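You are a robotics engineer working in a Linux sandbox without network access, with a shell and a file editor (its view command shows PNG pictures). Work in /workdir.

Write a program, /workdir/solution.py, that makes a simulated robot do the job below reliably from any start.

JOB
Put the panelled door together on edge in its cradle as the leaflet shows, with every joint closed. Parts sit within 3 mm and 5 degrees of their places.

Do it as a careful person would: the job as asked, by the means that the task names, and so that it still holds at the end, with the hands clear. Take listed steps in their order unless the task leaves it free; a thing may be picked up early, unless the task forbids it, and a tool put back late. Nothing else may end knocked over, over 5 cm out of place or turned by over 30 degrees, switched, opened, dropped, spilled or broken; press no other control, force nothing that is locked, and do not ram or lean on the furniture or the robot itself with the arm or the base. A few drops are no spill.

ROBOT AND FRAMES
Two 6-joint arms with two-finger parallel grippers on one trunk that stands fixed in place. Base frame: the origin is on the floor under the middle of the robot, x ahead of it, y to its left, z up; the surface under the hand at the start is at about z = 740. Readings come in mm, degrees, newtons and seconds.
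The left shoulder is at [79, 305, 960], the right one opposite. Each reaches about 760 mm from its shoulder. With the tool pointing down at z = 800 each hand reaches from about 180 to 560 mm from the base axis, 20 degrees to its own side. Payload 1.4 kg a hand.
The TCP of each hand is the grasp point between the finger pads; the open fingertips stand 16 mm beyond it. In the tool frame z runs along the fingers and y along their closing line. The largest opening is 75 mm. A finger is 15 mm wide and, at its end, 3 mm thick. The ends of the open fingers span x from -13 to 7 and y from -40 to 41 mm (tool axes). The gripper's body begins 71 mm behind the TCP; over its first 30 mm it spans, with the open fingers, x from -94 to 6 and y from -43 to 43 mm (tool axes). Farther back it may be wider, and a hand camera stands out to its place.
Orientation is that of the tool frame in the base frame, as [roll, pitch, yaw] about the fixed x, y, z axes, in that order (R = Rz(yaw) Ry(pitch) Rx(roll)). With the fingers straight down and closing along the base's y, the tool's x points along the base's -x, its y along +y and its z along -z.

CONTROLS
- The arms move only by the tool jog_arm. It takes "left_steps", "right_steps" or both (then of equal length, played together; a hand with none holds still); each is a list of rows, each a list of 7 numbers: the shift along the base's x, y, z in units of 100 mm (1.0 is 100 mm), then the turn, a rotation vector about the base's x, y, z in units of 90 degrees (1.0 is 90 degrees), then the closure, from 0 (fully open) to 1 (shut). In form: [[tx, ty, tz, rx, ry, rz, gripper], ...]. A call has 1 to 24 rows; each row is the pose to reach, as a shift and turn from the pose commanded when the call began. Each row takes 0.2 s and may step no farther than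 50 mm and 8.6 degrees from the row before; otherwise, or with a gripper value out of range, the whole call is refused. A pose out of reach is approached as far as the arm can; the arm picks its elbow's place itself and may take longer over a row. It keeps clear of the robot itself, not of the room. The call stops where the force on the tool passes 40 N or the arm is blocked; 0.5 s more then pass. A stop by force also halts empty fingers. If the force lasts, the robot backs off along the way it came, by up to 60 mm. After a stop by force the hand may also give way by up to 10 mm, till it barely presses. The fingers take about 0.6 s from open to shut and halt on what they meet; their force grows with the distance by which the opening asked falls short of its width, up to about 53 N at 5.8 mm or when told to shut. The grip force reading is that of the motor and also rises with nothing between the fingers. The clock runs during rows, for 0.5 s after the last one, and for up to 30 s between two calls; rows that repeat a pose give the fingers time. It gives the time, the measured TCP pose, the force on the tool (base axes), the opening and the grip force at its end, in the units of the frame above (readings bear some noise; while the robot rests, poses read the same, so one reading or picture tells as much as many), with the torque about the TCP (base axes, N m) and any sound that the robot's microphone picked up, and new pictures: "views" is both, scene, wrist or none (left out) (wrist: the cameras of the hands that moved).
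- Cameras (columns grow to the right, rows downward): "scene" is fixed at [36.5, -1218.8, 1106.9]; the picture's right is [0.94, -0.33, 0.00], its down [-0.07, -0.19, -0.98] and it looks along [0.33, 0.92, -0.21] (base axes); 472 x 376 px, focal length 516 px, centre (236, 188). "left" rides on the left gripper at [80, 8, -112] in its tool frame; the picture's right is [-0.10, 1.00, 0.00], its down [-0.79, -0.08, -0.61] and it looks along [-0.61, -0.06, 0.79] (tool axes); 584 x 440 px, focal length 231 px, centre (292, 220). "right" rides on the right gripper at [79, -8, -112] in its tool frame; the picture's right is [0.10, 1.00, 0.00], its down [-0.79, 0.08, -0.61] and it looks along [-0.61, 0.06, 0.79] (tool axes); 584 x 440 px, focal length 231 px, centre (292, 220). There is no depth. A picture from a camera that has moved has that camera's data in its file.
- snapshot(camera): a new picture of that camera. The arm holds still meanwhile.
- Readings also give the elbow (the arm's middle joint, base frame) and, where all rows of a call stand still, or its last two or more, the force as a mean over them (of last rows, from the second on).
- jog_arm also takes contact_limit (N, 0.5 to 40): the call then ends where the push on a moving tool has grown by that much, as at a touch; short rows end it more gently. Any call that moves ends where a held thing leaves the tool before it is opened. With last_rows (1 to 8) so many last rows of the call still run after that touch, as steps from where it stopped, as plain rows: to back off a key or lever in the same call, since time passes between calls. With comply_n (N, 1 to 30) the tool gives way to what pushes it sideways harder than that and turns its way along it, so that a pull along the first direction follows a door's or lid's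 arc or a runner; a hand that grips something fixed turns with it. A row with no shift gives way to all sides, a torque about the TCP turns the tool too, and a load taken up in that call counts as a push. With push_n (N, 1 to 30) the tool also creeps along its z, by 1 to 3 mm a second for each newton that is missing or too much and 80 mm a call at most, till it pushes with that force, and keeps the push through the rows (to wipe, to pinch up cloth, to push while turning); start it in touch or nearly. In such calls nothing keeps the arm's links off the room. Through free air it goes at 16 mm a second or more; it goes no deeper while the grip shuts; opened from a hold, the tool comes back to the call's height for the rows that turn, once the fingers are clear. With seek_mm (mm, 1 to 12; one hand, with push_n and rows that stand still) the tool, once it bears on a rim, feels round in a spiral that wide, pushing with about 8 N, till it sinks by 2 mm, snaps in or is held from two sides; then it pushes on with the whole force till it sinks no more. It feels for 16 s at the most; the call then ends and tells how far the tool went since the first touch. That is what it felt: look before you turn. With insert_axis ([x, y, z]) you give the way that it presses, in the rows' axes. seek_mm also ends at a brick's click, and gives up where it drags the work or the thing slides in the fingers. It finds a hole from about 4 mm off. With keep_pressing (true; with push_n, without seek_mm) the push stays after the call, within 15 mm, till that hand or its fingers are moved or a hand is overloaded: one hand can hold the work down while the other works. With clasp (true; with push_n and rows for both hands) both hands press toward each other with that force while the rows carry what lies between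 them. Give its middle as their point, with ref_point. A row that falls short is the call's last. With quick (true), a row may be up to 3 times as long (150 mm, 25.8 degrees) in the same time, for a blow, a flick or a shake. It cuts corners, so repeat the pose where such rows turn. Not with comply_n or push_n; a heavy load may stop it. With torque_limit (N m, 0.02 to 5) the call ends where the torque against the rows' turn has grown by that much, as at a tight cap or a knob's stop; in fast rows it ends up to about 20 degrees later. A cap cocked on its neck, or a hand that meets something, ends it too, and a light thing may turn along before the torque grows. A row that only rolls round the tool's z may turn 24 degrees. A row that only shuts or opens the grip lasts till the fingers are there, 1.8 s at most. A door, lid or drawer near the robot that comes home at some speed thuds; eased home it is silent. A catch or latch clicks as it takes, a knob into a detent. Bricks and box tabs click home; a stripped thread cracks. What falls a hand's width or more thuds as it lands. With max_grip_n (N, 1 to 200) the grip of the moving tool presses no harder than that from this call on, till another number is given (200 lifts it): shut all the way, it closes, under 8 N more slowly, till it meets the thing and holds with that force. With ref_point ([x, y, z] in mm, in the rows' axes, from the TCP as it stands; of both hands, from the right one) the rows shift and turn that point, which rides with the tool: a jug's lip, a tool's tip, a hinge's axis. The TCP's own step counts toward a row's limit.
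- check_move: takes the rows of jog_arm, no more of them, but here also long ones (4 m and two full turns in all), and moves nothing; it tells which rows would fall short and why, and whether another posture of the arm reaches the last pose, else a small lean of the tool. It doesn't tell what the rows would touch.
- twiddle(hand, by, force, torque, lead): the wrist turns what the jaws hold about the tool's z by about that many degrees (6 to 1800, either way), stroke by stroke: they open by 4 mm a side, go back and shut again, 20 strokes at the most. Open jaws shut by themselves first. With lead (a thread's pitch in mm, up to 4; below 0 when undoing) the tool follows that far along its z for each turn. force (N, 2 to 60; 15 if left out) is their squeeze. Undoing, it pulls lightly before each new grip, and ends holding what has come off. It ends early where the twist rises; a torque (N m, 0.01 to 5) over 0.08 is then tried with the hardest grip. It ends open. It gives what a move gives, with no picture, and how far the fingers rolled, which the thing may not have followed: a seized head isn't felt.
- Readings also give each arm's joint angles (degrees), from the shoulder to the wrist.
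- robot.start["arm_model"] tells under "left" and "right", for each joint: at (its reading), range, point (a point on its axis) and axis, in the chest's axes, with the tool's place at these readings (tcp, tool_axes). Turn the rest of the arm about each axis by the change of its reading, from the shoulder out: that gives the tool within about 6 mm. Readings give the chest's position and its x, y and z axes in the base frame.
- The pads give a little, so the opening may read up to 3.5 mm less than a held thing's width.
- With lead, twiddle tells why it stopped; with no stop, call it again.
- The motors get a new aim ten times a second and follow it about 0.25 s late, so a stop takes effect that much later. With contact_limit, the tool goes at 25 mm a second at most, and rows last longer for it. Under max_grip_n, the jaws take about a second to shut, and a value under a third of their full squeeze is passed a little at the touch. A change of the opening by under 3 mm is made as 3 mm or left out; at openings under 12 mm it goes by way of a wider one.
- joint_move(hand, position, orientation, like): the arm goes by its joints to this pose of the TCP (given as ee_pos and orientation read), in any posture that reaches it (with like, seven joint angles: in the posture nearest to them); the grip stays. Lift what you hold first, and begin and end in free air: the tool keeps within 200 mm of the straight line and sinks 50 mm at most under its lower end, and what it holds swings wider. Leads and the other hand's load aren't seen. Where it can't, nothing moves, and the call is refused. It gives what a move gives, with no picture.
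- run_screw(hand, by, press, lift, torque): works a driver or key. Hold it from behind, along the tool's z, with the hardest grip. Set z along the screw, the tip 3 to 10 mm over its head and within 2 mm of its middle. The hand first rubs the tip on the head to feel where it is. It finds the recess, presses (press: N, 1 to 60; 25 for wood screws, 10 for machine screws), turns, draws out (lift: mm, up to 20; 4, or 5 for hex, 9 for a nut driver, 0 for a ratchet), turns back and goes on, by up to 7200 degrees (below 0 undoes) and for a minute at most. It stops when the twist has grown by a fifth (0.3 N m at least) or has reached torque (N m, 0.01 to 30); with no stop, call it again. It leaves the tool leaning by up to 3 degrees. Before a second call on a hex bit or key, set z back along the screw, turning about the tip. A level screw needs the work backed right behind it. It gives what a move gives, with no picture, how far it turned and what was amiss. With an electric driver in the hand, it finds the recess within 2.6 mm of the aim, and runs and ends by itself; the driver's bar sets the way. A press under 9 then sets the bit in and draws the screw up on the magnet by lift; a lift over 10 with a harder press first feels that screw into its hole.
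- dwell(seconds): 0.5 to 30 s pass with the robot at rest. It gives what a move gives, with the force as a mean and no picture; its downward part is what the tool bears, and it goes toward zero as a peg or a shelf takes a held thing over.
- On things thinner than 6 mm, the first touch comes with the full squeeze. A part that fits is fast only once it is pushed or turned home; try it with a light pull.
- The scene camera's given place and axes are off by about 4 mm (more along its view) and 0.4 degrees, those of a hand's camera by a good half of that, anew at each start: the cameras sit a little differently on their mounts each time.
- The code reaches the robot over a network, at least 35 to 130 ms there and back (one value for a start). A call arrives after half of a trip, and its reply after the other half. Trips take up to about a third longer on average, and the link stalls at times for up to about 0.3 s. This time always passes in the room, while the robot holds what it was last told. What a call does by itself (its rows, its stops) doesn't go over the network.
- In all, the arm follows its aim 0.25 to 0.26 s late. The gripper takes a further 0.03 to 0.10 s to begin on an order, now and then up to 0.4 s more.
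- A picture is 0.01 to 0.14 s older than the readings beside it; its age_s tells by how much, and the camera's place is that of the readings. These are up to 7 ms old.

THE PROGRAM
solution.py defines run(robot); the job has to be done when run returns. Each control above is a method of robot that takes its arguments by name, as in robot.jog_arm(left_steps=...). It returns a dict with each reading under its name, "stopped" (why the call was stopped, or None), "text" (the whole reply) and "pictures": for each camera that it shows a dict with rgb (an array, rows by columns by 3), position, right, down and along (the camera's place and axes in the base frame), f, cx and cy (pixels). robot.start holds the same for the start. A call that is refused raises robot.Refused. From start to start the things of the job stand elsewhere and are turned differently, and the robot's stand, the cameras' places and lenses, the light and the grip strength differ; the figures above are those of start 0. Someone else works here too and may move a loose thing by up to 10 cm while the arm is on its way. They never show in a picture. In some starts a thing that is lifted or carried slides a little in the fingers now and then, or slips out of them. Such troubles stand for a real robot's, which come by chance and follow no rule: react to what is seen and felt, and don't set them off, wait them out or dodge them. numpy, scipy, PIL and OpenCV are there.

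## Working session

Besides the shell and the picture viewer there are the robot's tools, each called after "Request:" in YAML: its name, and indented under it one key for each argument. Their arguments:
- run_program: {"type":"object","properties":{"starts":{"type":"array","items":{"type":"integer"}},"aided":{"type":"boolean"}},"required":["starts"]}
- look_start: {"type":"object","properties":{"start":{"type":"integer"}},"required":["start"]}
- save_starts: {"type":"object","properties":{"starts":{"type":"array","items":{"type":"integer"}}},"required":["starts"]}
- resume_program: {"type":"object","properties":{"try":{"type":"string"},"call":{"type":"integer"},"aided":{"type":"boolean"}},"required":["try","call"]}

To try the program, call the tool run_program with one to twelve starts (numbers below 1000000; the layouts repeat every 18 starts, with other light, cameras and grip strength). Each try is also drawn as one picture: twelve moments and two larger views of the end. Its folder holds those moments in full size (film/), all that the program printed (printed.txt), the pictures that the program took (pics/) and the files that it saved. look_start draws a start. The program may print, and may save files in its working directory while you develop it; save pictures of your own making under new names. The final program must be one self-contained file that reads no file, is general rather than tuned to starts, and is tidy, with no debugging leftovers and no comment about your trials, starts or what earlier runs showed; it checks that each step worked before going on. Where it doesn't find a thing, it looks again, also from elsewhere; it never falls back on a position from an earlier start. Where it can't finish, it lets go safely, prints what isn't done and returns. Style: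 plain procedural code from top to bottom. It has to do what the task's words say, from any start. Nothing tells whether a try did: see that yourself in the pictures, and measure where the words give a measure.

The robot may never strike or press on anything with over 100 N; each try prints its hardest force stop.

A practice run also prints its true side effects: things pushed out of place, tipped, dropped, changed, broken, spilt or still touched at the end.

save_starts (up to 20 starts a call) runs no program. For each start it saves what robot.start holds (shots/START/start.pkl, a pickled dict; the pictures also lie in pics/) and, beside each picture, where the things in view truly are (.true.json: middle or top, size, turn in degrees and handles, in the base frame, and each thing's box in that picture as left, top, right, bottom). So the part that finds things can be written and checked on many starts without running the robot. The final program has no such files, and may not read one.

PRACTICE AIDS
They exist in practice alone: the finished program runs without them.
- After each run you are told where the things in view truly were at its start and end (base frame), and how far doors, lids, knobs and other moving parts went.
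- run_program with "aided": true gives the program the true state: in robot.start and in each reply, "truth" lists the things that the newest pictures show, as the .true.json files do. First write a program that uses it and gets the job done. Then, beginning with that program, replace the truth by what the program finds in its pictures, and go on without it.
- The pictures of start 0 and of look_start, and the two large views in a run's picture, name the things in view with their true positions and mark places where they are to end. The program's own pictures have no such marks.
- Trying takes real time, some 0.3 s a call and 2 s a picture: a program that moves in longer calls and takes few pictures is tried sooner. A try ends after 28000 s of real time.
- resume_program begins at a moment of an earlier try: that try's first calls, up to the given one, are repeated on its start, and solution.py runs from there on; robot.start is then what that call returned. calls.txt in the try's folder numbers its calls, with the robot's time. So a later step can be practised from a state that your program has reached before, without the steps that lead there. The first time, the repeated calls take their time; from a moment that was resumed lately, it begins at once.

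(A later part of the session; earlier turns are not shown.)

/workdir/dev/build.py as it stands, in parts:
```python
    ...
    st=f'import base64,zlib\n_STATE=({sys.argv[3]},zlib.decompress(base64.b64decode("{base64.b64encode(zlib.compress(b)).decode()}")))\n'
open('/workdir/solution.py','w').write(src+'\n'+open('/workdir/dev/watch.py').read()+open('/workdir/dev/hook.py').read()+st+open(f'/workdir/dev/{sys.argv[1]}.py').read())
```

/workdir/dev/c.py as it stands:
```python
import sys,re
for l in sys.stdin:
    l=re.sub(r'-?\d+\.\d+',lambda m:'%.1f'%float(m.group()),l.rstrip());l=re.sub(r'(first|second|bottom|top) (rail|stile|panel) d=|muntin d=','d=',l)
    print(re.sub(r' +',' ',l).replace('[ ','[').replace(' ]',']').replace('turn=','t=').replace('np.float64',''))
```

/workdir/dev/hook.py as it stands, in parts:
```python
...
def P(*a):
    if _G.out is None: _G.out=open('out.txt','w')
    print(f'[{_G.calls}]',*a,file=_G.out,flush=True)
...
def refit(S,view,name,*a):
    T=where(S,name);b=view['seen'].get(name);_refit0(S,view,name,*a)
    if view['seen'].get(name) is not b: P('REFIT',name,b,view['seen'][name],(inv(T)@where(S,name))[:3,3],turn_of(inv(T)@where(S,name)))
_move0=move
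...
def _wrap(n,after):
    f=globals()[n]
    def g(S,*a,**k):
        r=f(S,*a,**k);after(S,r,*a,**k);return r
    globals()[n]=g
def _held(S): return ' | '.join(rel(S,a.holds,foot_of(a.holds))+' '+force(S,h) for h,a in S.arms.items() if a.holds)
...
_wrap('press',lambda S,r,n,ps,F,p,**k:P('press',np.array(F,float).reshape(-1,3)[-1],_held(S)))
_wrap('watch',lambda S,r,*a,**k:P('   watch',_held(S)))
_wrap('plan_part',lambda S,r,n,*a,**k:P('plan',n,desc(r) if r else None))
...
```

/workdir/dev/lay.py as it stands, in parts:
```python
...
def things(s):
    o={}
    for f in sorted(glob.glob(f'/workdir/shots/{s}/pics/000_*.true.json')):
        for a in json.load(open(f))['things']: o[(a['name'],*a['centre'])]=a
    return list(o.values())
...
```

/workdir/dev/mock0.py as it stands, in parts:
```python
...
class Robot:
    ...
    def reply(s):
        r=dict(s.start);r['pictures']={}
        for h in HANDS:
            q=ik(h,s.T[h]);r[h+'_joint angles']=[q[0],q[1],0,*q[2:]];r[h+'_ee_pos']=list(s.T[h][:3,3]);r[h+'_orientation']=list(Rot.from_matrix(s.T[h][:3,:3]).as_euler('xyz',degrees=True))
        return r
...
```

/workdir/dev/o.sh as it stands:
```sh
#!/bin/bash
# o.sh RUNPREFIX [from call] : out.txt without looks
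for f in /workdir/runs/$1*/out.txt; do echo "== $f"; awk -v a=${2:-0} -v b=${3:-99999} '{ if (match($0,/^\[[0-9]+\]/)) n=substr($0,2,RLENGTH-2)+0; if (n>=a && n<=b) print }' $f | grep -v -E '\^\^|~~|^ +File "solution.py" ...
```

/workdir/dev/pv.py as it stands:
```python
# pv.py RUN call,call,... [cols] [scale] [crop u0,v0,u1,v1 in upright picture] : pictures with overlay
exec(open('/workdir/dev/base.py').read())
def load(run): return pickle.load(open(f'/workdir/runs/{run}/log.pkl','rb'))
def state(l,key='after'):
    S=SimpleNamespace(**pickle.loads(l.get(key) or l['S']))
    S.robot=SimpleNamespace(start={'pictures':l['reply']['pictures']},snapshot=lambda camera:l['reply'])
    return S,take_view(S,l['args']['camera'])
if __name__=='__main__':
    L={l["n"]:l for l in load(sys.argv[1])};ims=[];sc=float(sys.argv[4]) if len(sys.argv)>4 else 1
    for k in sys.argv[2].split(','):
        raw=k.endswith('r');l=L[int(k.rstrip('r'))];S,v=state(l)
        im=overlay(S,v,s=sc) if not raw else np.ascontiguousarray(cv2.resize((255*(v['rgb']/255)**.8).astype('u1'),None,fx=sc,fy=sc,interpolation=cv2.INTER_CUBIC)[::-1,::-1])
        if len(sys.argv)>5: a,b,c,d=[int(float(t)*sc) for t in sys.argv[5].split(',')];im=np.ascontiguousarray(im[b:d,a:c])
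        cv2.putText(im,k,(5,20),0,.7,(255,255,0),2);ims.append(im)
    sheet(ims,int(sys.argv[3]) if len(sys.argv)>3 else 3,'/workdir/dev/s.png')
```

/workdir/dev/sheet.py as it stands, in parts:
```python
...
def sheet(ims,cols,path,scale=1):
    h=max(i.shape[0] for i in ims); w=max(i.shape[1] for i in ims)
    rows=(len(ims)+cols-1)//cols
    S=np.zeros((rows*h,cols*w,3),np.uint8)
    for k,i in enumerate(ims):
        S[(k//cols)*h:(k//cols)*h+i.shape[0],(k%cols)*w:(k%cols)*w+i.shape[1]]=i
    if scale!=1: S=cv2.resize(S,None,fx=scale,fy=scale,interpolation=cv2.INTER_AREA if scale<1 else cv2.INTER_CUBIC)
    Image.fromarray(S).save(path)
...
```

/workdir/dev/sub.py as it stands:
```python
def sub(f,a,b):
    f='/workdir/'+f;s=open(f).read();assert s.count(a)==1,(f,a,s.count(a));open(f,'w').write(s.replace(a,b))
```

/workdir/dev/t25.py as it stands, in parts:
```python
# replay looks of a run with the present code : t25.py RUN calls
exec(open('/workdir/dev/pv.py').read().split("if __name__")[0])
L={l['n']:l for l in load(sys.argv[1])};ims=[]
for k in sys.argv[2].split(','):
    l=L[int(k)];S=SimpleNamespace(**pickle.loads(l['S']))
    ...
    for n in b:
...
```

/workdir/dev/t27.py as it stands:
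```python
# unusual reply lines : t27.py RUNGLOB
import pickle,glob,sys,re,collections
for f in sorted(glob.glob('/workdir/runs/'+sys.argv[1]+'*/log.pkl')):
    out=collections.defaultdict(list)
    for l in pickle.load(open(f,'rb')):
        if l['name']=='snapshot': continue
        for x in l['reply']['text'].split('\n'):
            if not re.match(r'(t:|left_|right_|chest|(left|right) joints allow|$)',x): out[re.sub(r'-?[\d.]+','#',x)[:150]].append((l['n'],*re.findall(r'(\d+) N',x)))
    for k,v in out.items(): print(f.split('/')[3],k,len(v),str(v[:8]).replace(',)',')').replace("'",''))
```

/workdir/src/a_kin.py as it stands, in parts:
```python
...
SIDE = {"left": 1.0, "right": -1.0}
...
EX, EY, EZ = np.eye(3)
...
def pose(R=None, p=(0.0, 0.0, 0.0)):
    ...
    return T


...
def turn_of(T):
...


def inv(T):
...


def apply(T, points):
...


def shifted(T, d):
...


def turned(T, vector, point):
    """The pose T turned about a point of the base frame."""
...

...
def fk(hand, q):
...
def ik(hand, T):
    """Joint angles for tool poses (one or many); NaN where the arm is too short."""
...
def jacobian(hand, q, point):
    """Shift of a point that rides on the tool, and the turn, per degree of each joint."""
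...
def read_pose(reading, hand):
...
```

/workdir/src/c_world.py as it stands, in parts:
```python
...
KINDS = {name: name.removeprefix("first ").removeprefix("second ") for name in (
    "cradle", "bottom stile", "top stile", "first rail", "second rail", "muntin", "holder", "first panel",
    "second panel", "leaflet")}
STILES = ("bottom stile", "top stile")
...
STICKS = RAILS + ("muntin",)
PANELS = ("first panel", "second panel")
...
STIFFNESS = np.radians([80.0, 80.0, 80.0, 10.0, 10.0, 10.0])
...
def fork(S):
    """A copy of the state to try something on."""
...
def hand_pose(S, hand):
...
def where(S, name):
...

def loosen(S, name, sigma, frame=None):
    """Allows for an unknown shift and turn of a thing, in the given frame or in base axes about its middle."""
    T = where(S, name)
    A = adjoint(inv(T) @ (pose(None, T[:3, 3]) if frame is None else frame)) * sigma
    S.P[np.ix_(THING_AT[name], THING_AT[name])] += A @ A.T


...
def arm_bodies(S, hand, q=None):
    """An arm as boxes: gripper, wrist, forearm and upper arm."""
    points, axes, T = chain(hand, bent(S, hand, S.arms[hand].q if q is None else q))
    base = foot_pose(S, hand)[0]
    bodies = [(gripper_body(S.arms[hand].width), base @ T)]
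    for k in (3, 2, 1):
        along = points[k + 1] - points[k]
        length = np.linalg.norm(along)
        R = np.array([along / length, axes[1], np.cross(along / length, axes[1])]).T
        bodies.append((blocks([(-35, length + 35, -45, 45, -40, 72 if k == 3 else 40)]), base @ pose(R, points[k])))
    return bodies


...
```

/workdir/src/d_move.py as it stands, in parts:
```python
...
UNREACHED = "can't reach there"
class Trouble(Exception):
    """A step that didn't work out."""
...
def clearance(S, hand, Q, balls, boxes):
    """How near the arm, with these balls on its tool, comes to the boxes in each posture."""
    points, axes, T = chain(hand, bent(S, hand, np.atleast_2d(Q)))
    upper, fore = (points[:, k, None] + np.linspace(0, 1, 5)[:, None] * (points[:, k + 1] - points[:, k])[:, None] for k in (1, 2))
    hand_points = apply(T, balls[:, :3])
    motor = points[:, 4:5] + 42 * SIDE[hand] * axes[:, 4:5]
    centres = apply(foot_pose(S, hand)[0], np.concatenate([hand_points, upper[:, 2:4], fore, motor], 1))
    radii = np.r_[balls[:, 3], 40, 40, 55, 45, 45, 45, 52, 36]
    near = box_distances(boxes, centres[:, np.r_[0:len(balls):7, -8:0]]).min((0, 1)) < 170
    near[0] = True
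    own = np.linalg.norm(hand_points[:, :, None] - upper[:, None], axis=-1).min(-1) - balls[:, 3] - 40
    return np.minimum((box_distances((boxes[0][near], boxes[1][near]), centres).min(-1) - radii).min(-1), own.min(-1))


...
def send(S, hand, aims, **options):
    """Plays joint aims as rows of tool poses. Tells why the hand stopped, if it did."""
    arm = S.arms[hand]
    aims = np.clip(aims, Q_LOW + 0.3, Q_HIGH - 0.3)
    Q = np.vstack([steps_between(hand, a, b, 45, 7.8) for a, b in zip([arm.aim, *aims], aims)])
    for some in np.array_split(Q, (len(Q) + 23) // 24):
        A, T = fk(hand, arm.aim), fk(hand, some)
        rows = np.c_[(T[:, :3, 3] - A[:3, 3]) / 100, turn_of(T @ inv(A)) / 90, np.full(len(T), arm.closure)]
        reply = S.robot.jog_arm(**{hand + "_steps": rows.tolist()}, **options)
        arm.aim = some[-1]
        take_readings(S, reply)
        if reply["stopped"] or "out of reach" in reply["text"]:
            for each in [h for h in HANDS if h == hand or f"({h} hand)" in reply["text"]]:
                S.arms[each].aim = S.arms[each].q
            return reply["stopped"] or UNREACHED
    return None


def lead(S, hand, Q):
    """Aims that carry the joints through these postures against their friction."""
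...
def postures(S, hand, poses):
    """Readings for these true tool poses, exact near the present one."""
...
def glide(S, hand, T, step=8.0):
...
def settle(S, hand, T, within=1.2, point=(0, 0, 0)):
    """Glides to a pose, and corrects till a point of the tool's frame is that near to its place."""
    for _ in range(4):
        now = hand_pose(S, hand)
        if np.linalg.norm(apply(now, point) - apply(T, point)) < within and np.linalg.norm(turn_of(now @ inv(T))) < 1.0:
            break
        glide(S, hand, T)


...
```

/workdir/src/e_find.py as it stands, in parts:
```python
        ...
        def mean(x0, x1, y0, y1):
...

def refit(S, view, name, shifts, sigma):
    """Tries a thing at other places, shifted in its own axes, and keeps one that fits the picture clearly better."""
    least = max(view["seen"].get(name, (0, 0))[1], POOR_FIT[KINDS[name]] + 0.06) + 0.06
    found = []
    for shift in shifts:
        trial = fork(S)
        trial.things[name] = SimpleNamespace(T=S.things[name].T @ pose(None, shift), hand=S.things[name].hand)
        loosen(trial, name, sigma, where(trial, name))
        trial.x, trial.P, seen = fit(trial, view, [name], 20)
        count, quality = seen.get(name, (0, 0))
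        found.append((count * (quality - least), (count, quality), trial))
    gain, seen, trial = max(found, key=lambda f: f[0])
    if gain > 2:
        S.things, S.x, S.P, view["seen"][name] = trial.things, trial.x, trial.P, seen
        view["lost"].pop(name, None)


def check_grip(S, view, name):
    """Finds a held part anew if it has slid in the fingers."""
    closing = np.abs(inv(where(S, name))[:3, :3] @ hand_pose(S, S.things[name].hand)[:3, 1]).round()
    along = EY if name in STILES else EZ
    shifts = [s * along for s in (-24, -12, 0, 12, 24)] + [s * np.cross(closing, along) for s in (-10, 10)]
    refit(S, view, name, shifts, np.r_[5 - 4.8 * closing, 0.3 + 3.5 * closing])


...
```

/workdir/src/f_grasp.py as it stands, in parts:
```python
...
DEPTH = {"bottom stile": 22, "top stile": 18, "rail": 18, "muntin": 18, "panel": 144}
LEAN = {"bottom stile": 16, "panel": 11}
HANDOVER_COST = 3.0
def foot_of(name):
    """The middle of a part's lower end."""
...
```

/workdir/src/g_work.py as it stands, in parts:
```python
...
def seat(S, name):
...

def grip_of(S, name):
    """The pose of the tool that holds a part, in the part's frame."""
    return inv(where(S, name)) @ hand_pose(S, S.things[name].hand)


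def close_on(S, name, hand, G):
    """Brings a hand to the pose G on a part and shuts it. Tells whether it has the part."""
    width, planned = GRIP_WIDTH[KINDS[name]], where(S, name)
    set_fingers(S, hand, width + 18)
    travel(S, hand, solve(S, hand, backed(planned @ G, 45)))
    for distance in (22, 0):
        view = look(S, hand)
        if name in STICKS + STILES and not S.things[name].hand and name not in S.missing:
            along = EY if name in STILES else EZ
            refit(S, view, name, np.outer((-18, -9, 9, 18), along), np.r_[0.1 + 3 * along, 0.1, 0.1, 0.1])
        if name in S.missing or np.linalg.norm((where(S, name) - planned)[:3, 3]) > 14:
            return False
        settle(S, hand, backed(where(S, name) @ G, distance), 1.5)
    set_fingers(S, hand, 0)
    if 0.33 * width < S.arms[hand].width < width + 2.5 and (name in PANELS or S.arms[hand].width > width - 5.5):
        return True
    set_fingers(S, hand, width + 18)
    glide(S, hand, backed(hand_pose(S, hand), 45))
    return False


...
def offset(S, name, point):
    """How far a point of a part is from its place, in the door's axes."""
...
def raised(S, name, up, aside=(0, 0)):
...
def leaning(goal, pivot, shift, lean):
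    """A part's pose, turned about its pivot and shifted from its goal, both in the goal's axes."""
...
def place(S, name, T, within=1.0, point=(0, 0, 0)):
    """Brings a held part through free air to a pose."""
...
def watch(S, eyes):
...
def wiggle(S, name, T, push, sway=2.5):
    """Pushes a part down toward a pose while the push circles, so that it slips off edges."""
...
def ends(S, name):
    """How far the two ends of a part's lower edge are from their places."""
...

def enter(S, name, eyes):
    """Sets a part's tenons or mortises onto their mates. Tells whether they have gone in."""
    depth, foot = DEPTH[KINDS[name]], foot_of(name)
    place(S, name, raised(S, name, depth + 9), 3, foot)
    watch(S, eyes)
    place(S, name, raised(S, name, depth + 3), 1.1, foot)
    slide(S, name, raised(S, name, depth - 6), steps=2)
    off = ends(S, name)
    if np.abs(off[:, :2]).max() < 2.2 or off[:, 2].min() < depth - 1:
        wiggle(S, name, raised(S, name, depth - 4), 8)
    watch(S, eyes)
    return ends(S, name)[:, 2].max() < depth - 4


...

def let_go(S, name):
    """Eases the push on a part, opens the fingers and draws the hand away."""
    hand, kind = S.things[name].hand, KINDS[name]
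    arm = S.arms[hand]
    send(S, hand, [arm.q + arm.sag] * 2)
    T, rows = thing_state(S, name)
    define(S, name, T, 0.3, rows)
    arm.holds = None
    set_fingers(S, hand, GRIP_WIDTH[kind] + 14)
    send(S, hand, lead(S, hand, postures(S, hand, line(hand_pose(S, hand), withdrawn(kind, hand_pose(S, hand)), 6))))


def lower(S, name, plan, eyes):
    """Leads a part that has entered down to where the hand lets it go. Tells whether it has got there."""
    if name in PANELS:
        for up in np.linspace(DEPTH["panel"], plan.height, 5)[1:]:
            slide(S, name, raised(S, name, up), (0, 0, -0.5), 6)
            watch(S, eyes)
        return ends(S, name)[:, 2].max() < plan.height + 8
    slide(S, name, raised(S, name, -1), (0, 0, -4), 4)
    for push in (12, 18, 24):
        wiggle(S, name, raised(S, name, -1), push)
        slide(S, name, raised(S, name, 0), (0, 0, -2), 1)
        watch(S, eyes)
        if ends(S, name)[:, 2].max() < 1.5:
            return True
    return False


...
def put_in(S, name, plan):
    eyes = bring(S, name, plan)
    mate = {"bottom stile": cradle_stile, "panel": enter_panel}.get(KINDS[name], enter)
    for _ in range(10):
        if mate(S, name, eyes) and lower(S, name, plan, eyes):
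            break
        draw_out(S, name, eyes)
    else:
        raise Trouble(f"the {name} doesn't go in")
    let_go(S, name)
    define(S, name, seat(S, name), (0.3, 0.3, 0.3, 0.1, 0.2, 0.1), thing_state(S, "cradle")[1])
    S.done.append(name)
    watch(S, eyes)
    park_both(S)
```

View /workdir/dev/s.png

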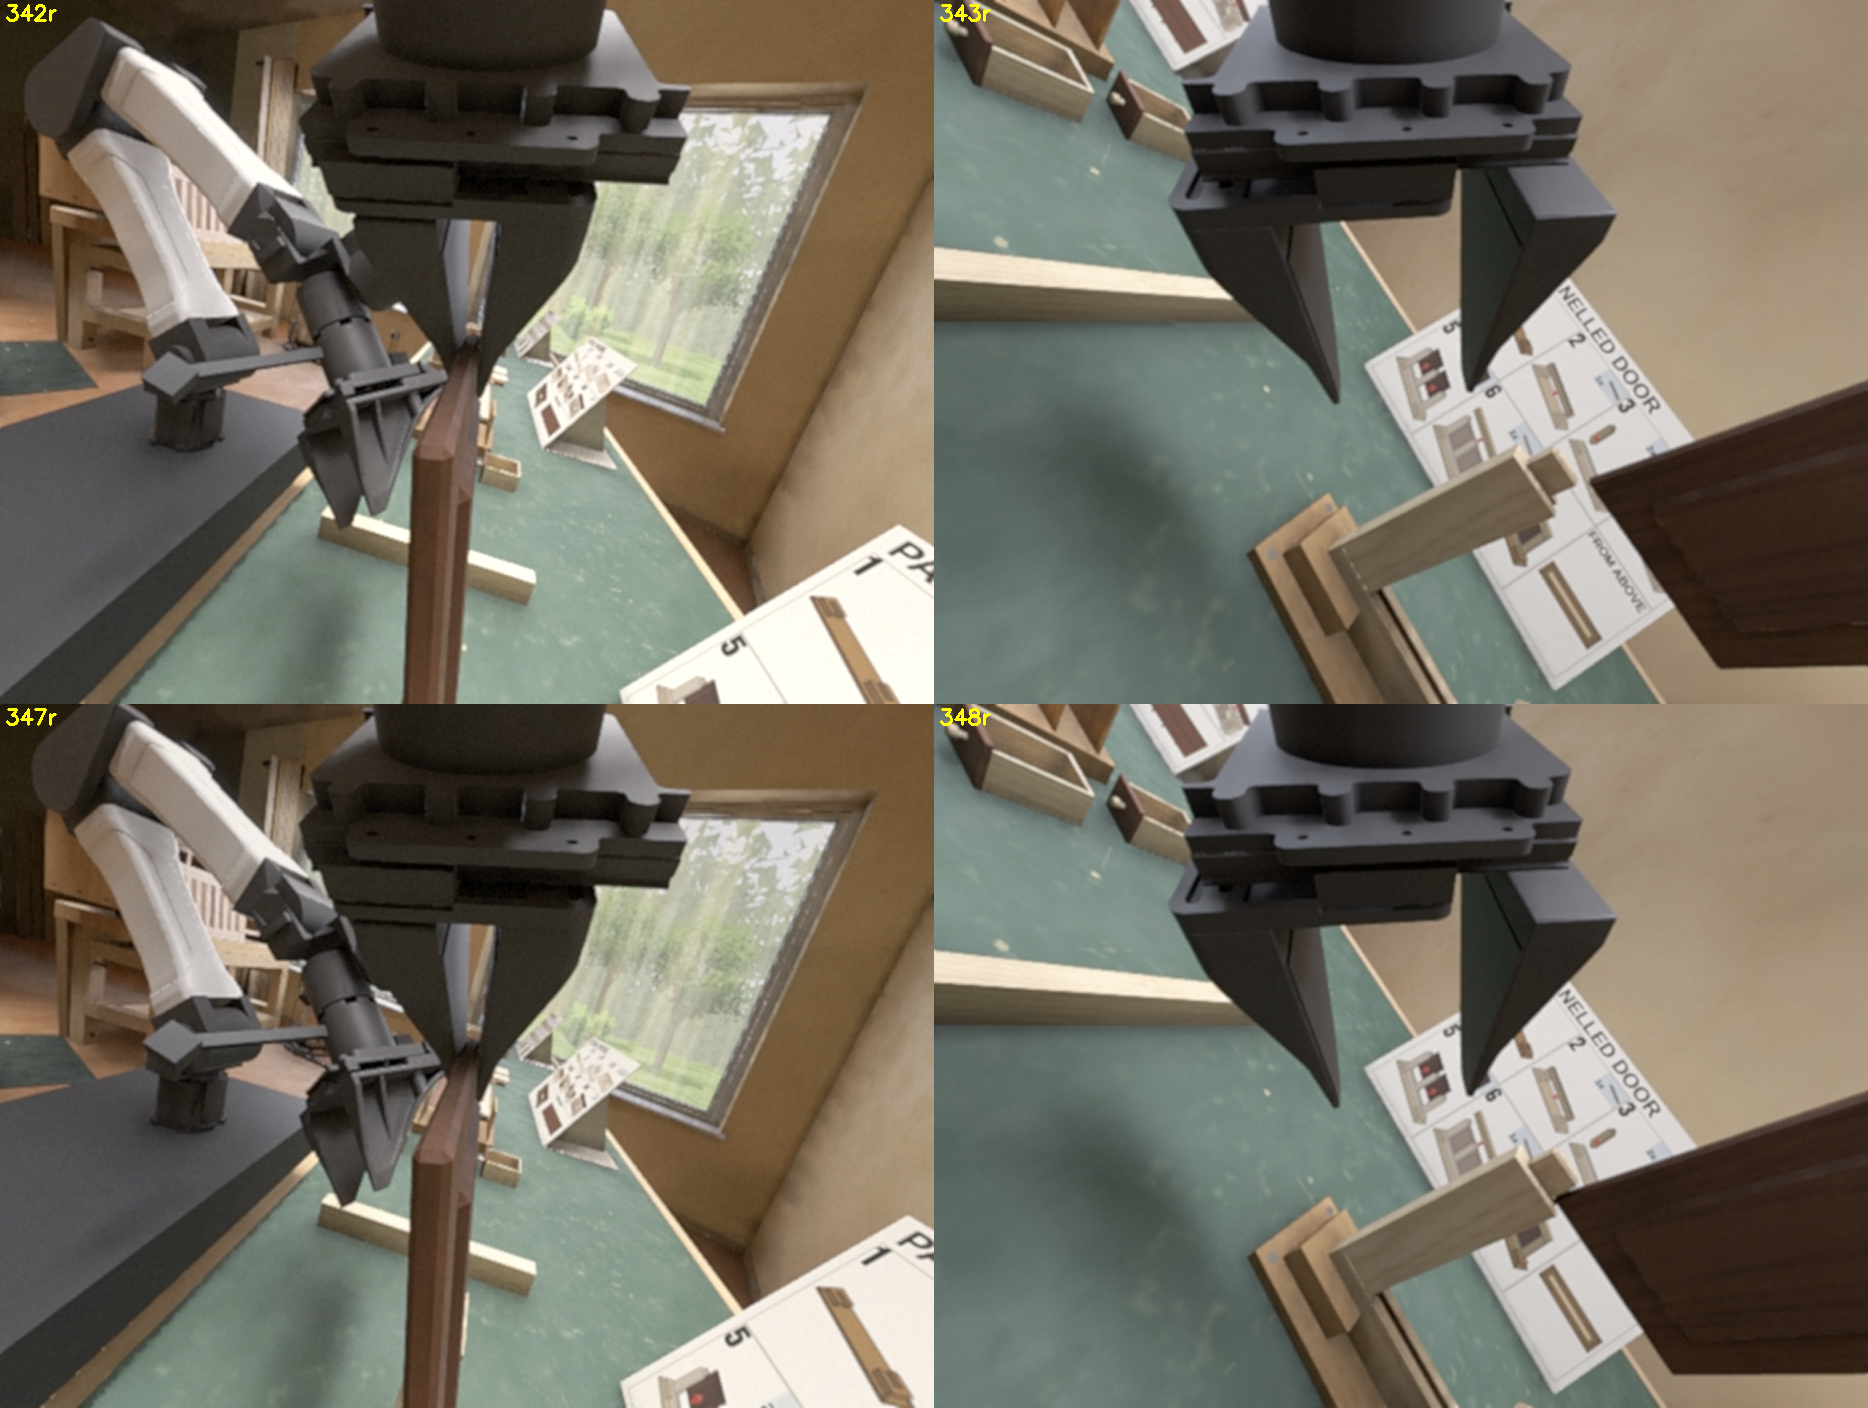

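```bash
cd /workdir; cat > /tmp/e.py <<'EOF'
exec(open('dev/sub.py').read())
sub('src/d_move.py','''    motor = points[:, 4:5] + 42 * SIDE[hand] * axes[:, 4:5]''','''    motor = points[:, 4:5] + SIDE[hand] * np.array([[42], [72]]) * axes[:, 4:5]''')
sub('src/d_move.py','45, 45, 45, 52, 36]','45, 45, 45, 52, 42, 49]')
sub('src/d_move.py','np.r_[0:len(balls):7, -8:0]','np.r_[0:len(balls):7, -9:0]')
sub('src/c_world.py','72 if k == 3 else 40','103 if k == 3 else 40')
sub('src/d_move.py','''            return reply["stopped"] or UNREACHED
''','''            return reply["stopped"] or UNREACHED
        if "leant on" in reply["text"]:
            arm.aim = arm.q
            return "leant on something"
''')
sub('src/d_move.py','''    """Glides to a pose, and corrects till a point of the tool's frame is that near to its place."""
    for _ in range(4):
        now = hand_pose(S, hand)
        if np.linalg.norm(apply(now, point) - apply(T, point)) < within and np.linalg.norm(turn_of(now @ inv(T))) < 1.0:
            break
        glide(S, hand, T)
''','''    """Glides to a pose, and corrects till a point of the tool's frame is near to its place."""
    for k in range(5):
        now = hand_pose(S, hand)
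        if np.linalg.norm(apply(now, point) - apply(T, point)) < within + k / 2 and np.linalg.norm(turn_of(now @ inv(T))) < 1 + k / 4:
            return
        glide(S, hand, T)
    if np.linalg.norm(apply(hand_pose(S, hand), point) - apply(T, point)) > 7:
        raise Trouble(f"something is in the way of the {hand} hand")
''')
sub('src/f_grasp.py','LEAN = {"bottom stile": 16, "panel": 11}','LEAN = {"bottom stile": 16}')
sub('src/e_find.py','''def refit(S, view, name, shifts, sigma):
    """Tries a thing at other places, shifted in its own axes, and keeps one that fits the picture clearly better."""''','''def refit(S, view, name, moves, sigma):
    """Tries a thing at other places, moved in its own axes, and keeps one that fits the picture clearly better."""''')
sub('src/e_find.py','''    for shift in shifts:
        trial = fork(S)
        trial.things[name] = SimpleNamespace(T=S.things[name].T @ pose(None, shift), hand=S.things[name].hand)''','''    for M in moves:
        trial = fork(S)
        trial.things[name] = SimpleNamespace(T=S.things[name].T @ M, hand=S.things[name].hand)''')
sub('src/e_find.py','''    closing = np.abs(inv(where(S, name))[:3, :3] @ hand_pose(S, S.things[name].hand)[:3, 1]).round()
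    along = EY if name in STILES else EZ
    shifts = [s * along for s in (-24, -12, 0, 12, 24)] + [s * np.cross(closing, along) for s in (-10, 10)]
    refit(S, view, name, shifts, np.r_[5 - 4.8 * closing, 0.3 + 3.5 * closing])
''','''    G = grip_of(S, name)
    closing, along = np.abs(G[:3, 1]).round(), EY if name in STILES else EZ
    shifts = [s * along for s in (-24, -12, 0, 12, 24)] + [s * np.cross(closing, along) for s in (-10, 10)]
    turns = [turned(pose(), angle * closing, G[:3, 3]) for angle in (-25, -16, -8, 8, 16, 25)]
    refit(S, view, name, [*pose(None, np.array(shifts)), *turns], np.r_[4 - 3.8 * closing, 0.3 + 3 * closing])
''')
s=open('src/g_work.py').read()
a=s.index('def grip_of');b=s.index('def close_on');g=s[a:b];s=s[:a]+s[b:]
open('src/g_work.py','w').write(s)
sub('src/c_world.py','def loosen(',g+'def loosen(')
sub('src/g_work.py','np.outer((-18, -9, 9, 18), along)','pose(None, np.outer((-18, -9, 9, 18), along))')
s=open('src/g_work.py').read()
a=s.index('def enter(');b=s.index('def let_go')
s=s[:a]+'''def poke(S, name, bias, swing):
    """Lifts a part and sets it down on its mates. Each joint takes a run-up, so that it lags alike each time."""
    hand, grip, depth = S.things[name].hand, grip_of(S, name), DEPTH[KINDS[name]]
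    top = depth + (28 if name in PANELS else 11)
    rise = np.linspace(0, top - ends(S, name)[:, 2].min(), 4)[1:]
    heights = [top, top, *np.arange(top, depth + 4, -4), *(depth + np.array([3, 1, -1, -3, -5, -6, -6, -6]))]
    poses = [shifted(where(S, name), up * EZ) for up in rise]
    poses += [leaning(seat(S, name), foot_of(name), bias[:3] + up * EZ, bias[3:]) for up in heights]
    Q = postures(S, hand, [T @ grip for T in poses])
    Q[3:5] += swing
    send(S, hand, lead(S, hand, Q))


def enter(S, name, eyes):
    """Sets a part onto its mates, and corrects the aim by where it lands. Tells whether it has gone in."""
    hand, depth, foot = S.things[name].hand, DEPTH[KINDS[name]], foot_of(name)
    swing = np.where(jacobian(hand, S.arms[hand].q, apply(where(S, name), foot))[2] > -0.01, 0.7, -0.7)
    bias, lags = np.zeros(6), []
    for k in range(7):
        poke(S, name, bias, swing)
        lags.append(np.r_[offset(S, name, foot)[:2], 0, turn_of(inv(seat(S, name)) @ where(S, name))] - bias)
        bias = -np.clip(np.mean(lags[-2:] if k > 1 else lags[-1:], 0), -8, 8)
        watch(S, eyes)
        off = ends(S, name)
        if off[:, 2].max() > depth - 3 and (np.abs(off[:, :2]).max() < 2 or off[:, 2].min() < depth - 1.5):
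            wiggle(S, name, raised(S, name, depth - 4), *((7, 2.5) if name in STICKS else (4, 1.5)))
            watch(S, eyes)
        off = ends(S, name)
        if off[:, 2].max() < depth - 3 and np.abs(off[:, :2]).max() < (5 if name in STICKS else 12):
            return True
    return False


'''+s[b:]
open('src/g_work.py','w').write(s)
sub('src/g_work.py','''    mate = {"bottom stile": cradle_stile, "panel": enter_panel}.get(KINDS[name], enter)
    for _ in range(10):
''','''    mate = cradle_stile if name == "bottom stile" else enter
    for _ in range(4):
''')
sub('src/g_work.py','''        if ends(S, name)[:, 2].max() < 1.5:
''','''        if np.all(np.abs(ends(S, name)) < (3, 3, 1.5)):
''')
sub('dev/hook.py',"_wrap('watch'","_wrap('poke',lambda S,r,n,b,*a:P('poke',b.round(1),_held(S)))\n_wrap('watch'")
sub('dev/hook.py',"""P('REFIT',name,b,view['seen'][name],(inv(T)@where(S,name))[:3,3],turn_of(inv(T)@where(S,name)))""","""P('REFIT',name,'%.2f>%.2f'%(b[1] if b else 0,view['seen'][name][1]),(inv(T)@where(S,name))[:3,3].round(1),turn_of(inv(T)@where(S,name)).round(1))""")
EOF
python3 /tmp/e.py; sed -i "/if k=='100'/d" dev/t25.py; python3 dev/t25.py 027_start31 284,288,290,295 | sed 's/np.float64//g' | cut -c1-220;  python3 dev/build.py ex10 027_start31 269; (python3 dev/t3.py > /tmp/t3.txt 2>&1 &)
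```

```text
284 0.07 {'bottom stile': (64, (0.59)), 'cradle': (163, (0.78)), 'second rail': (76, (0.49)), 'muntin': (97, (0.75))} {}
    muntin [3.5  0.25 2.52] [1.16 0.49 0.03]
288 0.51 {'bottom stile': (134, (0.74)), 'second panel': (63, (0.32)), 'first rail': (241, (0.47)), 'second rail': (232, (0.5)), 'muntin': (97, (0.35))} {}
290 0.63 {'bottom stile': (97, (0.62)), 'holder': (46, (0.8)), 'second panel': (74, (0.4)), 'cradle': (83, (0.51)), 'top stile': (3, (0.48)), 'first rail': (111, (0.51)), 'muntin': (138, (0.45))} {}
    muntin [ 6.14 -0.44  8.91] [ -0.07 -19.61   0.52]
295 0.46 {'second panel': (4, (0.59)), 'first rail': (257, (0.48)), 'second rail': (227, (0.56)), 'muntin': (96, (0.39))} {}
```

Request:
resume_program:
  try: "027_start31"
  call: 269

```text
start 31: the program ran to its end; ended at 908 s after 277 calls; force stops 0; side effects: door panel b is still touched; picture: runs/028_start31/film.png
truly, at the start (base frame, mm): ash stile middle [306.0, 219.0, 758.0], turned -165.0 degrees; ash stile middle [354.0, 339.0, 758.0], turned -3.0 degrees; ash rail middle [267.0, -245.0, 750.0], turned -100.0 degrees; ash rail middle [258.0, -442.0, 750.0], turned -78.0 degrees; ash muntin middle [275.0, -330.0, 750.0], turned -90.0 degrees; walnut panel middle [425.0, -317.0, 823.0], turned -76.0 degrees; walnut panel middle [476.0, -305.0, 823.0], turned -76.0 degrees; panel holder middle [450.0, -311.0, 752.0], turned -76.0 degrees; leaflet middle [667.0, 31.0, 873.0], turned -94.0 degrees
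truly, at the end (base frame, mm): ash stile middle [370.0, -29.0, 770.0], turned 90.0 degrees; ash stile middle [354.0, 339.0, 758.0], turned -3.0 degrees; ash rail middle [370.0, 93.0, 857.0], turned -90.0 degrees; ash rail middle [469.0, -173.0, 763.0], turned 72.0 degrees; ash muntin middle [370.0, -29.0, 857.0], turned -90.0 degrees; walnut panel middle [370.0, 32.0, 856.0], turned 90.0 degrees; walnut panel middle [360.0, -95.0, 1006.0], turned 89.0 degrees; panel holder middle [448.0, -311.0, 752.0], turned -74.0 degrees; leaflet middle [667.0, 31.0, 873.0], turned -94.0 degrees
EXC Trouble("the second panel doesn't go in")
```

```bash
cd /workdir; python3 dev/t27.py 028; dev/o.sh 028_start31 269 420 | python3 dev/c.py| sed 's/ w=.*//'; LOOK=1 dev/o.sh 028_start31 | grep 'LOST.*second rail' | head -3 | cut -c1-200; cat /tmp/t3.txt | cut -c1-250
```

```text
028_start31 left hand out of reach, approached as far as the arm can: row # (row #: the arm would meet the robot's body; short by # mm and # degrees) 8 [(305), (309), (313), (328), (332), (333), (336), (337)]
028_start31 stops so far: # 98 [(340), (341), (344), (347), (350), (353), (354), (355)]
028_start31 stopped in row # (left hand): the arm was blocked; the commanded pose is now the measured one 1 [(340)]
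== /workdir/runs/028_start31/out.txt
[269] plan muntin rl c6.1 p0,39 dir-1/60 h0.0
[277] hold muntin right F=1 -0 3
[279] MARK fetched muntin t=458.0 cpu=1 real=8
[290] hold muntin left F=-3 3 0
[294] MARK handed t=489.6 cpu=4 real=27
[301] poke [0. 0. 0. 0. 0. 0.] d=0.2 -1.3 14.3 t=-0.1 -0.2 -0.0 F=-1 -1 2
[303] watch d=-0.6 -1.1 14.7 t=0.1 -0.2 -0.2 F=-1 -1 2
[304] press [0. 0. -4.] d=-1.4 0.2 -0.5 t=0.1 0.2 -0.2 F=-1 -1 8
[305] press [-0. -0. -12.] d=-3.9 2.7 -3.4 t=0.7 0.7 -0.5 F=0 -0 15
[306] press [0. 0. -2.] d=-3.7 2.8 -3.6 t=0.7 0.7 -0.4 F=-0 -1 17
[308] watch d=-0.2 -0.6 -2.5 t=-0.0 -0.1 -0.2 F=-0 -1 17
[309] press [-0. -0. -18.] d=-0.8 3.2 -4.3 t=0.7 -0.1 -0.3 F=-0 -3 17
[310] press [0. 0. -2.] d=-0.0 2.5 -3.7 t=0.5 -0.2 -0.3 F=-0 -3 17
[312] watch d=0.2 1.4 -3.2 t=0.0 -0.1 0.1 F=-0 -3 17
[313] press [-0. -0. -24.] d=0.2 1.2 -3.6 t=0.0 -0.1 0.1 F=-0 -2 16
[314] press [0. 0. -2.] d=0.6 0.8 -3.3 t=-0.0 -0.2 0.1 F=0 -2 16
[316] watch d=0.2 1.3 -3.2 t=0.0 -0.1 0.1 F=0 -2 16
[317] press [0. 0. 0.] d=-6.6 2.2 -2.1 t=-0.6 1.6 0.6 F=5 -5 1
[317] watch d=-6.6 2.2 -2.1 t=-0.6 1.6 0.6 F=5 -5 1
[318] press [0. 0. 3.] d=-15.8 0.9 0.4 t=-2.1 3.8 0.3 F=5 -6 -3
[319] REFIT muntin 0.3>0.7 [5.1 0.3 0.8] [0.3 -6. -0.1]
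[320] watch d=-0.2 0.6 1.8 t=-2.3 -3.4 0.8 F=5 -6 -3
[321] press [0. 0. 6.] d=-7.0 0.1 6.7 t=-4.0 -1.7 0.3 F=5 -6 -4
[323] watch d=-0.2 1.1 7.0 t=-4.0 -4.3 0.6 F=5 -6 -4
[324] poke [0. 0. 0. 0. 0. 0.] d=-2.4 2.2 -2.8 t=0.3 0.3 -2.4 F=-2 -1 17
[326] watch d=0.5 2.1 -4.1 t=0.1 -0.3 -1.9 F=-2 -1 17
[327] press [0. 0. -4.] d=4.1 4.6 -9.0 t=1.5 -0.6 -2.2 F=-4 3 22
[328] press [-0. -0. -12.] d=3.2 8.5 -12.1 t=2.2 -0.4 -2.0 F=-6 4 26
[329] press [0. 0. -2.] d=4.8 6.4 -8.3 t=1.4 -0.4 -0.8 F=-3 2 21
[330] REFIT muntin 0.5>0.6 [-1.8 0. -0.2] [0.1 4.4 0.2]
[331] watch d=-5.2 6.0 -6.8 t=1.2 2.3 -0.7 F=-3 2 21
[332] press [-0. -0. -18.] d=-6.1 7.9 -10.8 t=1.6 2.7 -0.6 F=-4 2 25
[333] press [0. 0. -2.] d=-5.8 8.0 -10.7 t=1.6 2.6 -0.6 F=-2 -0 26
[335] REFIT muntin 0.5>0.6 [6.7 -0.3 10.5] [-0. -0.1 0.1]
[335] watch d=2.2 7.3 -0.6 t=1.5 2.2 -0.4 F=-2 -0 26
[336] press [-0. -0. -24.] d=2.3 7.2 -0.9 t=1.5 2.1 -0.4 F=-2 -1 26
[337] press [0. 0. -2.] d=2.3 7.2 -0.9 t=1.5 2.1 -0.4 F=-2 -1 26
[338] REFIT muntin 0.5>0.6 [-1.4 0.1 -9.9] [0. 0.6 -0.]
[339] REFIT muntin 0.5>0.6 [6.7 -0.1 0.] [0. -0. 0.1]
[339] watch d=1.6 6.7 -12.8 t=1.3 2.2 -0.6 F=-2 -1 26
[340] STOPPED stopped in row 8 (left hand): the arm was blocked; the commanded pose is now the measured one
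[340] press [0. 0. 0.] d=-6.5 1.2 -3.6 t=-0.5 3.8 0.9 F=4 -5 8
[340] watch d=-6.5 1.2 -3.6 t=-0.5 3.8 0.9 F=4 -5 8
[341] press [0. 0. 3.] d=-0.7 -3.9 29.8 t=-1.2 2.9 1.2 F=-0 1 -4
[343] REFIT muntin 0.0>0.5 [-3.6 -0. 0.8] [-0. -2.8 -0.4]
[343] watch d=3.7 -3.3 33.2 t=-0.9 -1.2 0.9 F=-0 1 -4
[344] poke [0. 0. 0. 0. 0. 0.] d=-1.8 3.9 18.7 t=0.8 0.2 -0.5 F=-1 -1 7
[346] watch d=-0.3 3.7 17.8 t=1.0 -0.0 -0.9 F=-1 -1 7
[347] poke [1.8 -3.9 -0. -0.8 -0.2 0.5] d=-0.3 1.8 17.6 t=0.2 0.2 -0.2 F=-2 -1 6
[349] watch d=-1.4 1.2 18.1 t=0.3 0.5 -0.4 F=-2 -1 6
[350] press [-0. -0. -7.] d=-1.4 0.2 0.3 t=0.2 0.8 0.4 F=1 -0 4
[352] watch d=-0.5 -0.2 0.5 t=0.2 0.6 0.4 F=1 -0 4
[353] press [0. 0. -4.] d=-0.8 0.5 -0.7 t=0.1 0.3 0.0 F=1 -4 7
[354] press [-0. -0. -12.] d=-1.4 1.2 -1.7 t=0.2 0.0 -0.2 F=-0 -2 13
[355] press [0. 0. -2.] d=-0.1 0.7 -0.1 t=0.1 -0.1 0.1 F=-1 1 1
[357] watch d=-0.2 -0.2 0.4 t=0.2 -0.1 -0.2 F=-1 1 1
[362] watch
[366] MARK done muntin t=591.5 cpu=19 real=105
[393] plan first panel rr c4.0 p40,52 dir89/40 h48.0
[401] hold first panel right F=-0 0 3
[403] MARK fetched first panel t=656.9 cpu=25 real=134
[409] poke [0. 0. 0. 0. 0. 0.] d=-8.0 -4.7 144.0 t=-0.9 0.5 -0.1 F=5 4 7
[411] watch d=-8.4 -5.5 143.6 t=-0.9 0.3 0.1 F=5 4 7
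[412] poke [8. 4.7 -0. 0.9 -0.5 0.1] d=2.2 -2.4 134.4 t=-1.0 0.8 -0.2 F=7 6 4
[414] watch d=0.7 -2.5 135.6 t=-0.8 0.9 0.0 F=7 6 4
[415] press [0. 0. -0.5] d=0.7 -2.1 117.4 t=-0.3 0.4 -0.2 F=7 5 3
[417] watch d=-0.3 -4.0 117.3 t=-0.7 0.5 -0.1 F=7 5 3
[418] press [0. 0. -0.5] d=0.2 -1.9 92.7 t=-0.9 0.3 -0.1 F=7 5 2
[420] watch d=-0.1 -3.4 92.0 t=-1.1 0.3 0.1 F=7 5 2
[272] look right botile:90/0.70 holder:28/0.85 firnel:12/0.30 cradle:131/0.76 muntin:117/0.87 LOST second rail
[275] look right botile:82/0.69 holder:17/0.88 cradle:132/0.74 muntin:131/0.81 LOST second rail
[279] look right botile:84/0.71 holder:8/0.69 cradle:154/0.74 muntin:114/0.84 LOST second rail
0 (470, -30) 1.6s botile: l c2.3 p0,10 dir-90/40 h0.0 | firail: r c0.2 p0,-17 dir0/70 h0.0 | secail: rl c7.0 p-0,11 dir-0/60 h0.0 z1086 | muntin: r c0.4 p0,-17 dir0/75 h0.0 | firnel: r c3.6 p20,52 dir90/60 h24.0 | secnel: r c2.7 p10,52 dir90/60 h12.0
1 (370, 70) 1.6s botile: l c0.1 p0,3 dir-90/0 h0.0 | firail: r c1.6 p0,-17 dir0/70 h0.0 | secail: rl c6.1 p-0,39 dir-0/65 h0.0 z1119 | muntin: r c1.5 p0,-45 dir0/70 h0.0 | firnel: r c3.3 p40,52 dir90/60 h36.0 | secnel: r c0.3 p0,52 dir90/45 h0.0 | to
2 (470, 70) 3.1s botile: l c0.5 p0,3 dir-90/0 h0.0 | firail: r c1.2 p0,-17 dir0/75 h0.0 | secail: rl c5.8 p-0,25 dir-0/65 h0.0 z1119 | muntin: rl c6.0 p0,11 dir0/60 h0.0 z1157 | firnel: r c5.2 p10,66 dir90/75 h60.0 | secnel: r c2.5 p0,52 dir90/60 h12
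3 (470, -30) 1.7s botile: l c1.9 p0,10 dir-90/30 h0.0 | firail: r c0.5 p0,-17 dir0/75 h0.0 | secail: rl c6.4 p-0,25 dir-0/65 h0.0 z1119 | muntin: r c1.8 p0,-3 dir0/85 h0.0 | firnel: r c3.6 p20,52 dir90/60 h24.0 | secnel: r c5.4 p0,52 dir90/75 h36.0 |
4 (420, 170) 3.1s botile: l c0.1 p0,3 dir-90/0 h0.0 | firail: rl c5.8 p0,-3 dir0/60 h0.0 z1230 | secail: rl c5.8 p-0,25 dir-0/65 h0.0 z1119 | muntin: l c5.9 p0,53 dir0/65 h0.0 | firnel: r c5.2 p10,66 dir90/75 h60.0 | secnel: r c1.6 p0,52 dir90/60 h12
5 (470, 170) 2.8s botile: l c2.1 p0,10 dir-90/40 h0.0 | firail: l c4.7 p0,-45 dir0/70 h0.0 | secail: rl c5.8 p-0,25 dir-0/65 h0.0 z1119 | muntin: r c2.9 p0,25 dir0/95 h0.0 | firnel: lr c8.3 p0,66 dir90/95 h48.0 z1112 | secnel: r c2.6 p0,52 dir90/70 h
6 (470, 120) 3.0s botile: l c1.3 p0,10 dir-90/20 h0.0 | firail: r c2.7 p0,11 dir0/90 h0.0 | secail: rl c6.2 p-0,39 dir-0/65 h0.0 z1119 | muntin: rl c6.0 p0,11 dir0/60 h0.0 z1157 | firnel: r c6.5 p10,66 dir90/75 h60.0 | secnel: r c2.7 p0,52 dir90/70 h
7 (520, 170) 3.8s botile: l c0.4 p0,3 dir-90/0 h0.0 | firail: rl c6.0 p0,-3 dir0/65 h0.0 z988 | secail: rl c5.8 p-0,25 dir-0/65 h0.0 z1119 | muntin: r c0.9 p0,-17 dir0/80 h0.0 | firnel: ----NONE---- | secnel: lr c7.9 p-10,66 dir90/85 h24.0 z1017 | to
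8 (520, 170) 2.5s botile: l c0.4 p0,3 dir-90/0 h0.0 | firail: rl c7.0 p0,-45 dir0/70 h0.0 z1066 | secail: rl c6.3 p-0,25 dir-0/55 h0.0 z1190 | muntin: r c0.9 p0,-17 dir0/80 h0.0 | firnel: ----NONE---- | secnel: r c3.5 p0,66 dir90/90 h36.0 | topile: l
9 (420, -30) 4.5s botile: l c1.2 p0,10 dir-90/15 h0.0 | firail: r c1.1 p0,-17 dir0/80 h0.0 | secail: rl c6.4 p-0,25 dir-0/65 h0.0 z1119 | muntin: rl c6.0 p0,11 dir0/60 h0.0 z1157 | firnel: r c4.2 p10,36 dir90/45 h24.0 | secnel: ----NONE---- | topile:
10 (470, 20) 3.4s botile: l c1.3 p0,10 dir-90/15 h0.0 | firail: rl c5.0 p0,-17 dir0/75 h0.0 z955 | secail: rl c5.9 p-0,25 dir-0/65 h0.0 z1119 | muntin: r c0.4 p0,-17 dir0/75 h0.0 | firnel: ----NONE---- | secnel: ----NONE---- | topile: l c2.6 p0,3 dir
11 (520, -30) 3.3s botile: r c2.3 p0,10 dir90/35 h0.0 | firail: r c0.2 p0,-17 dir0/70 h0.0 | secail: rl c6.9 p-0,25 dir-0/65 h0.0 z1119 | muntin: r c3.7 p0,11 dir0/90 h0.0 | firnel: ----NONE---- | secnel: ----NONE---- | topile: l c5.5 p18,10 dir-90/5
12 (470, 20) 2.9s botile: l c1.3 p0,10 dir-90/15 h0.0 | firail: r c0.4 p0,-17 dir0/70 h0.0 | secail: rl c5.9 p-0,25 dir-0/65 h0.0 z1119 | muntin: r c0.2 p0,-17 dir0/70 h0.0 | firnel: r c4.1 p30,66 dir90/70 h24.0 | secnel: r c2.4 p-10,52 dir90/60 h12.
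13 (370, -30) 4.1s botile: l c0.3 p0,3 dir-90/0 h0.0 | firail: rl c6.7 p0,39 dir0/60 h0.0 z1230 | secail: rl c6.9 p-0,39 dir-0/65 h0.0 z1119 | muntin: rl c5.8 p0,39 dir0/60 h0.0 z966 | firnel: rl c4.1 p0,52 dir-90/45 h0.0 z1038 | secnel: r c0.6 p0,52
14 (470, 70) 2.3s botile: l c0.5 p0,3 dir-90/0 h0.0 | firail: r c1.2 p0,-17 dir0/75 h0.0 | secail: rl c5.8 p-0,25 dir-0/65 h0.0 z1119 | muntin: r c0.2 p0,-17 dir0/70 h0.0 | firnel: ----NONE---- | secnel: ----NONE---- | topile: l c2.0 p0,3 dir-90/35 h
15 (420, 120) 2.8s botile: l c0.1 p0,3 dir-90/0 h0.0 | firail: r c2.9 p0,-17 dir0/80 h0.0 | secail: rl c5.8 p-0,25 dir-0/65 h0.0 z1119 | muntin: r c0.8 p0,-17 dir0/75 h0.0 | firnel: r c4.2 p20,66 dir90/70 h36.0 | secnel: r c1.3 p0,52 dir90/60 h12.0 |
16 (420, 120) 4.4s botile: l c0.1 p0,3 dir-90/0 h0.0 | firail: r c2.9 p0,-17 dir0/80 h0.0 | secail: rl c5.8 p-0,25 dir-0/65 h0.0 z1119 | muntin: r c0.4 p0,-17 dir0/65 h0.0 | firnel: l c6.1 p-40,52 dir-90/60 h36.0 | secnel: l c5.6 p40,66 dir-90/55 h60
17 (370, 120) 3.6s botile: l c0.1 p0,3 dir-90/0 h0.0 | firail: r c3.6 p0,-17 dir0/75 h0.0 | secail: rl c6.0 p-0,39 dir-0/65 h0.0 z1119 | muntin: rl c6.5 p0,11 dir0/70 h0.0 z1162 | firnel: r c3.0 p20,52 dir90/60 h24.0 | secnel: lr c4.4 p0,52 dir90/45 
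```

```bash
cd /workdir; cat > /tmp/t.py <<'EOF'
exec(open('/workdir/dev/pv.py').read().split("if __name__")[0])
L={l['n']:l for l in load('027_start31')};R=[];D=[]
for n,l in L.items():
    if l['name']!='jog_arm' or n+1 not in L: continue
    h='left' if 'left_steps' in l['args'] else 'right';r=l['reply']
    S=SimpleNamespace(**pickle.loads(L[n+1]['S']));a=S.arms[h]
    if np.abs(ik(h,read_pose(r,h))-a.q).max()>.3: continue
    J=jacobian(h,a.q,fk(h,a.q)[:3,3]);F=np.array(r[h+'_force']);M=np.array(r[h+'_torque'])
    tau=np.degrees(F@J[:3])/1000+M@J[3:]
    R.append(-tau/STIFFNESS);D.append(a.aim-a.q)
R,D=np.array(R),np.array(D)
for j in range(6):
    p=np.polyfit(R[:,j],D[:,j],1);print(j,p,np.std(D[:,j]-np.polyval(p,R[:,j])),np.std(D[:,j]-R[:,j]),np.std(D[:,j]))
EOF
python3 /tmp/t.py; sed -n '266,275p' runs/028_start31/calls.txt; sed -n '266,275p' runs/027_start31/calls.txt; LOOK=1 dev/o.sh 028_start31 357 395 | cut -c1-170 | grep LOST;  python3 - <<'EOF'
import sys;sys.path.insert(0,'/workdir/dev');from sheet import sheet
import glob,numpy as np;from PIL import Image
f=sorted(glob.glob('/workdir/runs/028_start31/film/*'));print([x.split('/')[-1] for x in f])
sheet([np.array(Image.open(x).convert('RGB')) for x in f[5:9]],4,'/workdir/dev/s.png')
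EOF
```

```text
0 [ 0.39 -0.08] 0.2737260952547586 0.3628409724642538 0.3124527850727851
1 [0.97 0.05] 1.230044736877794 1.2306018581276665 1.650801936346118
2 [ 0.85 -0.07] 0.6222756014163452 0.6467710148043805 1.1540423526493946
3 [-0.02  0.26] 2.048915379160969 5.8639829273594435 2.050726565247766
4 [0.42 0.07] 0.9692391202911099 1.3455931050054433 1.1763181739377413
5 [ 0.31 -0.02] 0.5538645276615461 0.8253013489908664 0.6174267946896181
266 425.9 s snapshot
267 433.5 s jog_arm
268 438.9 s jog_arm
269 444.3 s jog_arm
270 446.2 s jog_arm
271 449.6 s jog_arm
272 449.7 s snapshot
273 451.7 s jog_arm
274 452.9 s jog_arm
275 452.9 s snapshot
266 425.7 s snapshot
267 433.3 s jog_arm
268 438.7 s jog_arm
269 444.1 s jog_arm
270 445.3 s jog_arm
271 448.9 s jog_arm
272 449.0 s snapshot
273 450.7 s jog_arm
274 452.5 s jog_arm
275 454.2 s jog_arm
[357] look right botile:66/0.54 cradle:114/0.74 topile:32/0.69 firail:67/0.52 muntin:101/0.57 LOST second rail
[361] look left botile:249/0.67 cradle:112/0.57 topile:18/0.77 firail:236/0.46 muntin:97/0.63 LOST second rail
[362] look right botile:67/0.56 cradle:115/0.74 topile:33/0.67 firail:64/0.52 muntin:135/0.53 LOST second rail
[381] look left botile:114/0.61 cradle:64/0.62 topile:23/0.82 firail:102/0.59 muntin:152/0.62 LOST second rail
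[383] look left botile:87/0.60 cradle:154/0.76 topile:120/0.79 firail:41/0.58 muntin:69/0.61 LOST second rail
[386] look right botile:71/0.59 cradle:127/0.78 muntin:40/0.50 LOST second rail
[388] look right botile:104/0.60 holder:58/0.87 firnel:107/0.32 secnel:44/0.47 cradle:173/0.79 muntin:120/0.52 LOST second rail
[390] look right botile:74/0.57 holder:17/0.81 secnel:124/0.43 cradle:61/0.72 topile:43/0.83 firail:149/0.53 muntin:155/0.52 LOST first panel,second rail
[392] look right botile:100/0.60 holder:56/0.83 firnel:110/0.23 secnel:80/0.37 cradle:152/0.79 topile:96/0.81 firail:89/0.60 muntin:12/0.56 LOST second rail
['00_153s.png', '01_181s.png', '02_213s.png', '03_253s.png', '04_298s.png', '05_354s.png', '06_417s.png', '07_490s.png', '08_580s.png', '09_682s.png', '10_803s.png', '11_908s.png']
```

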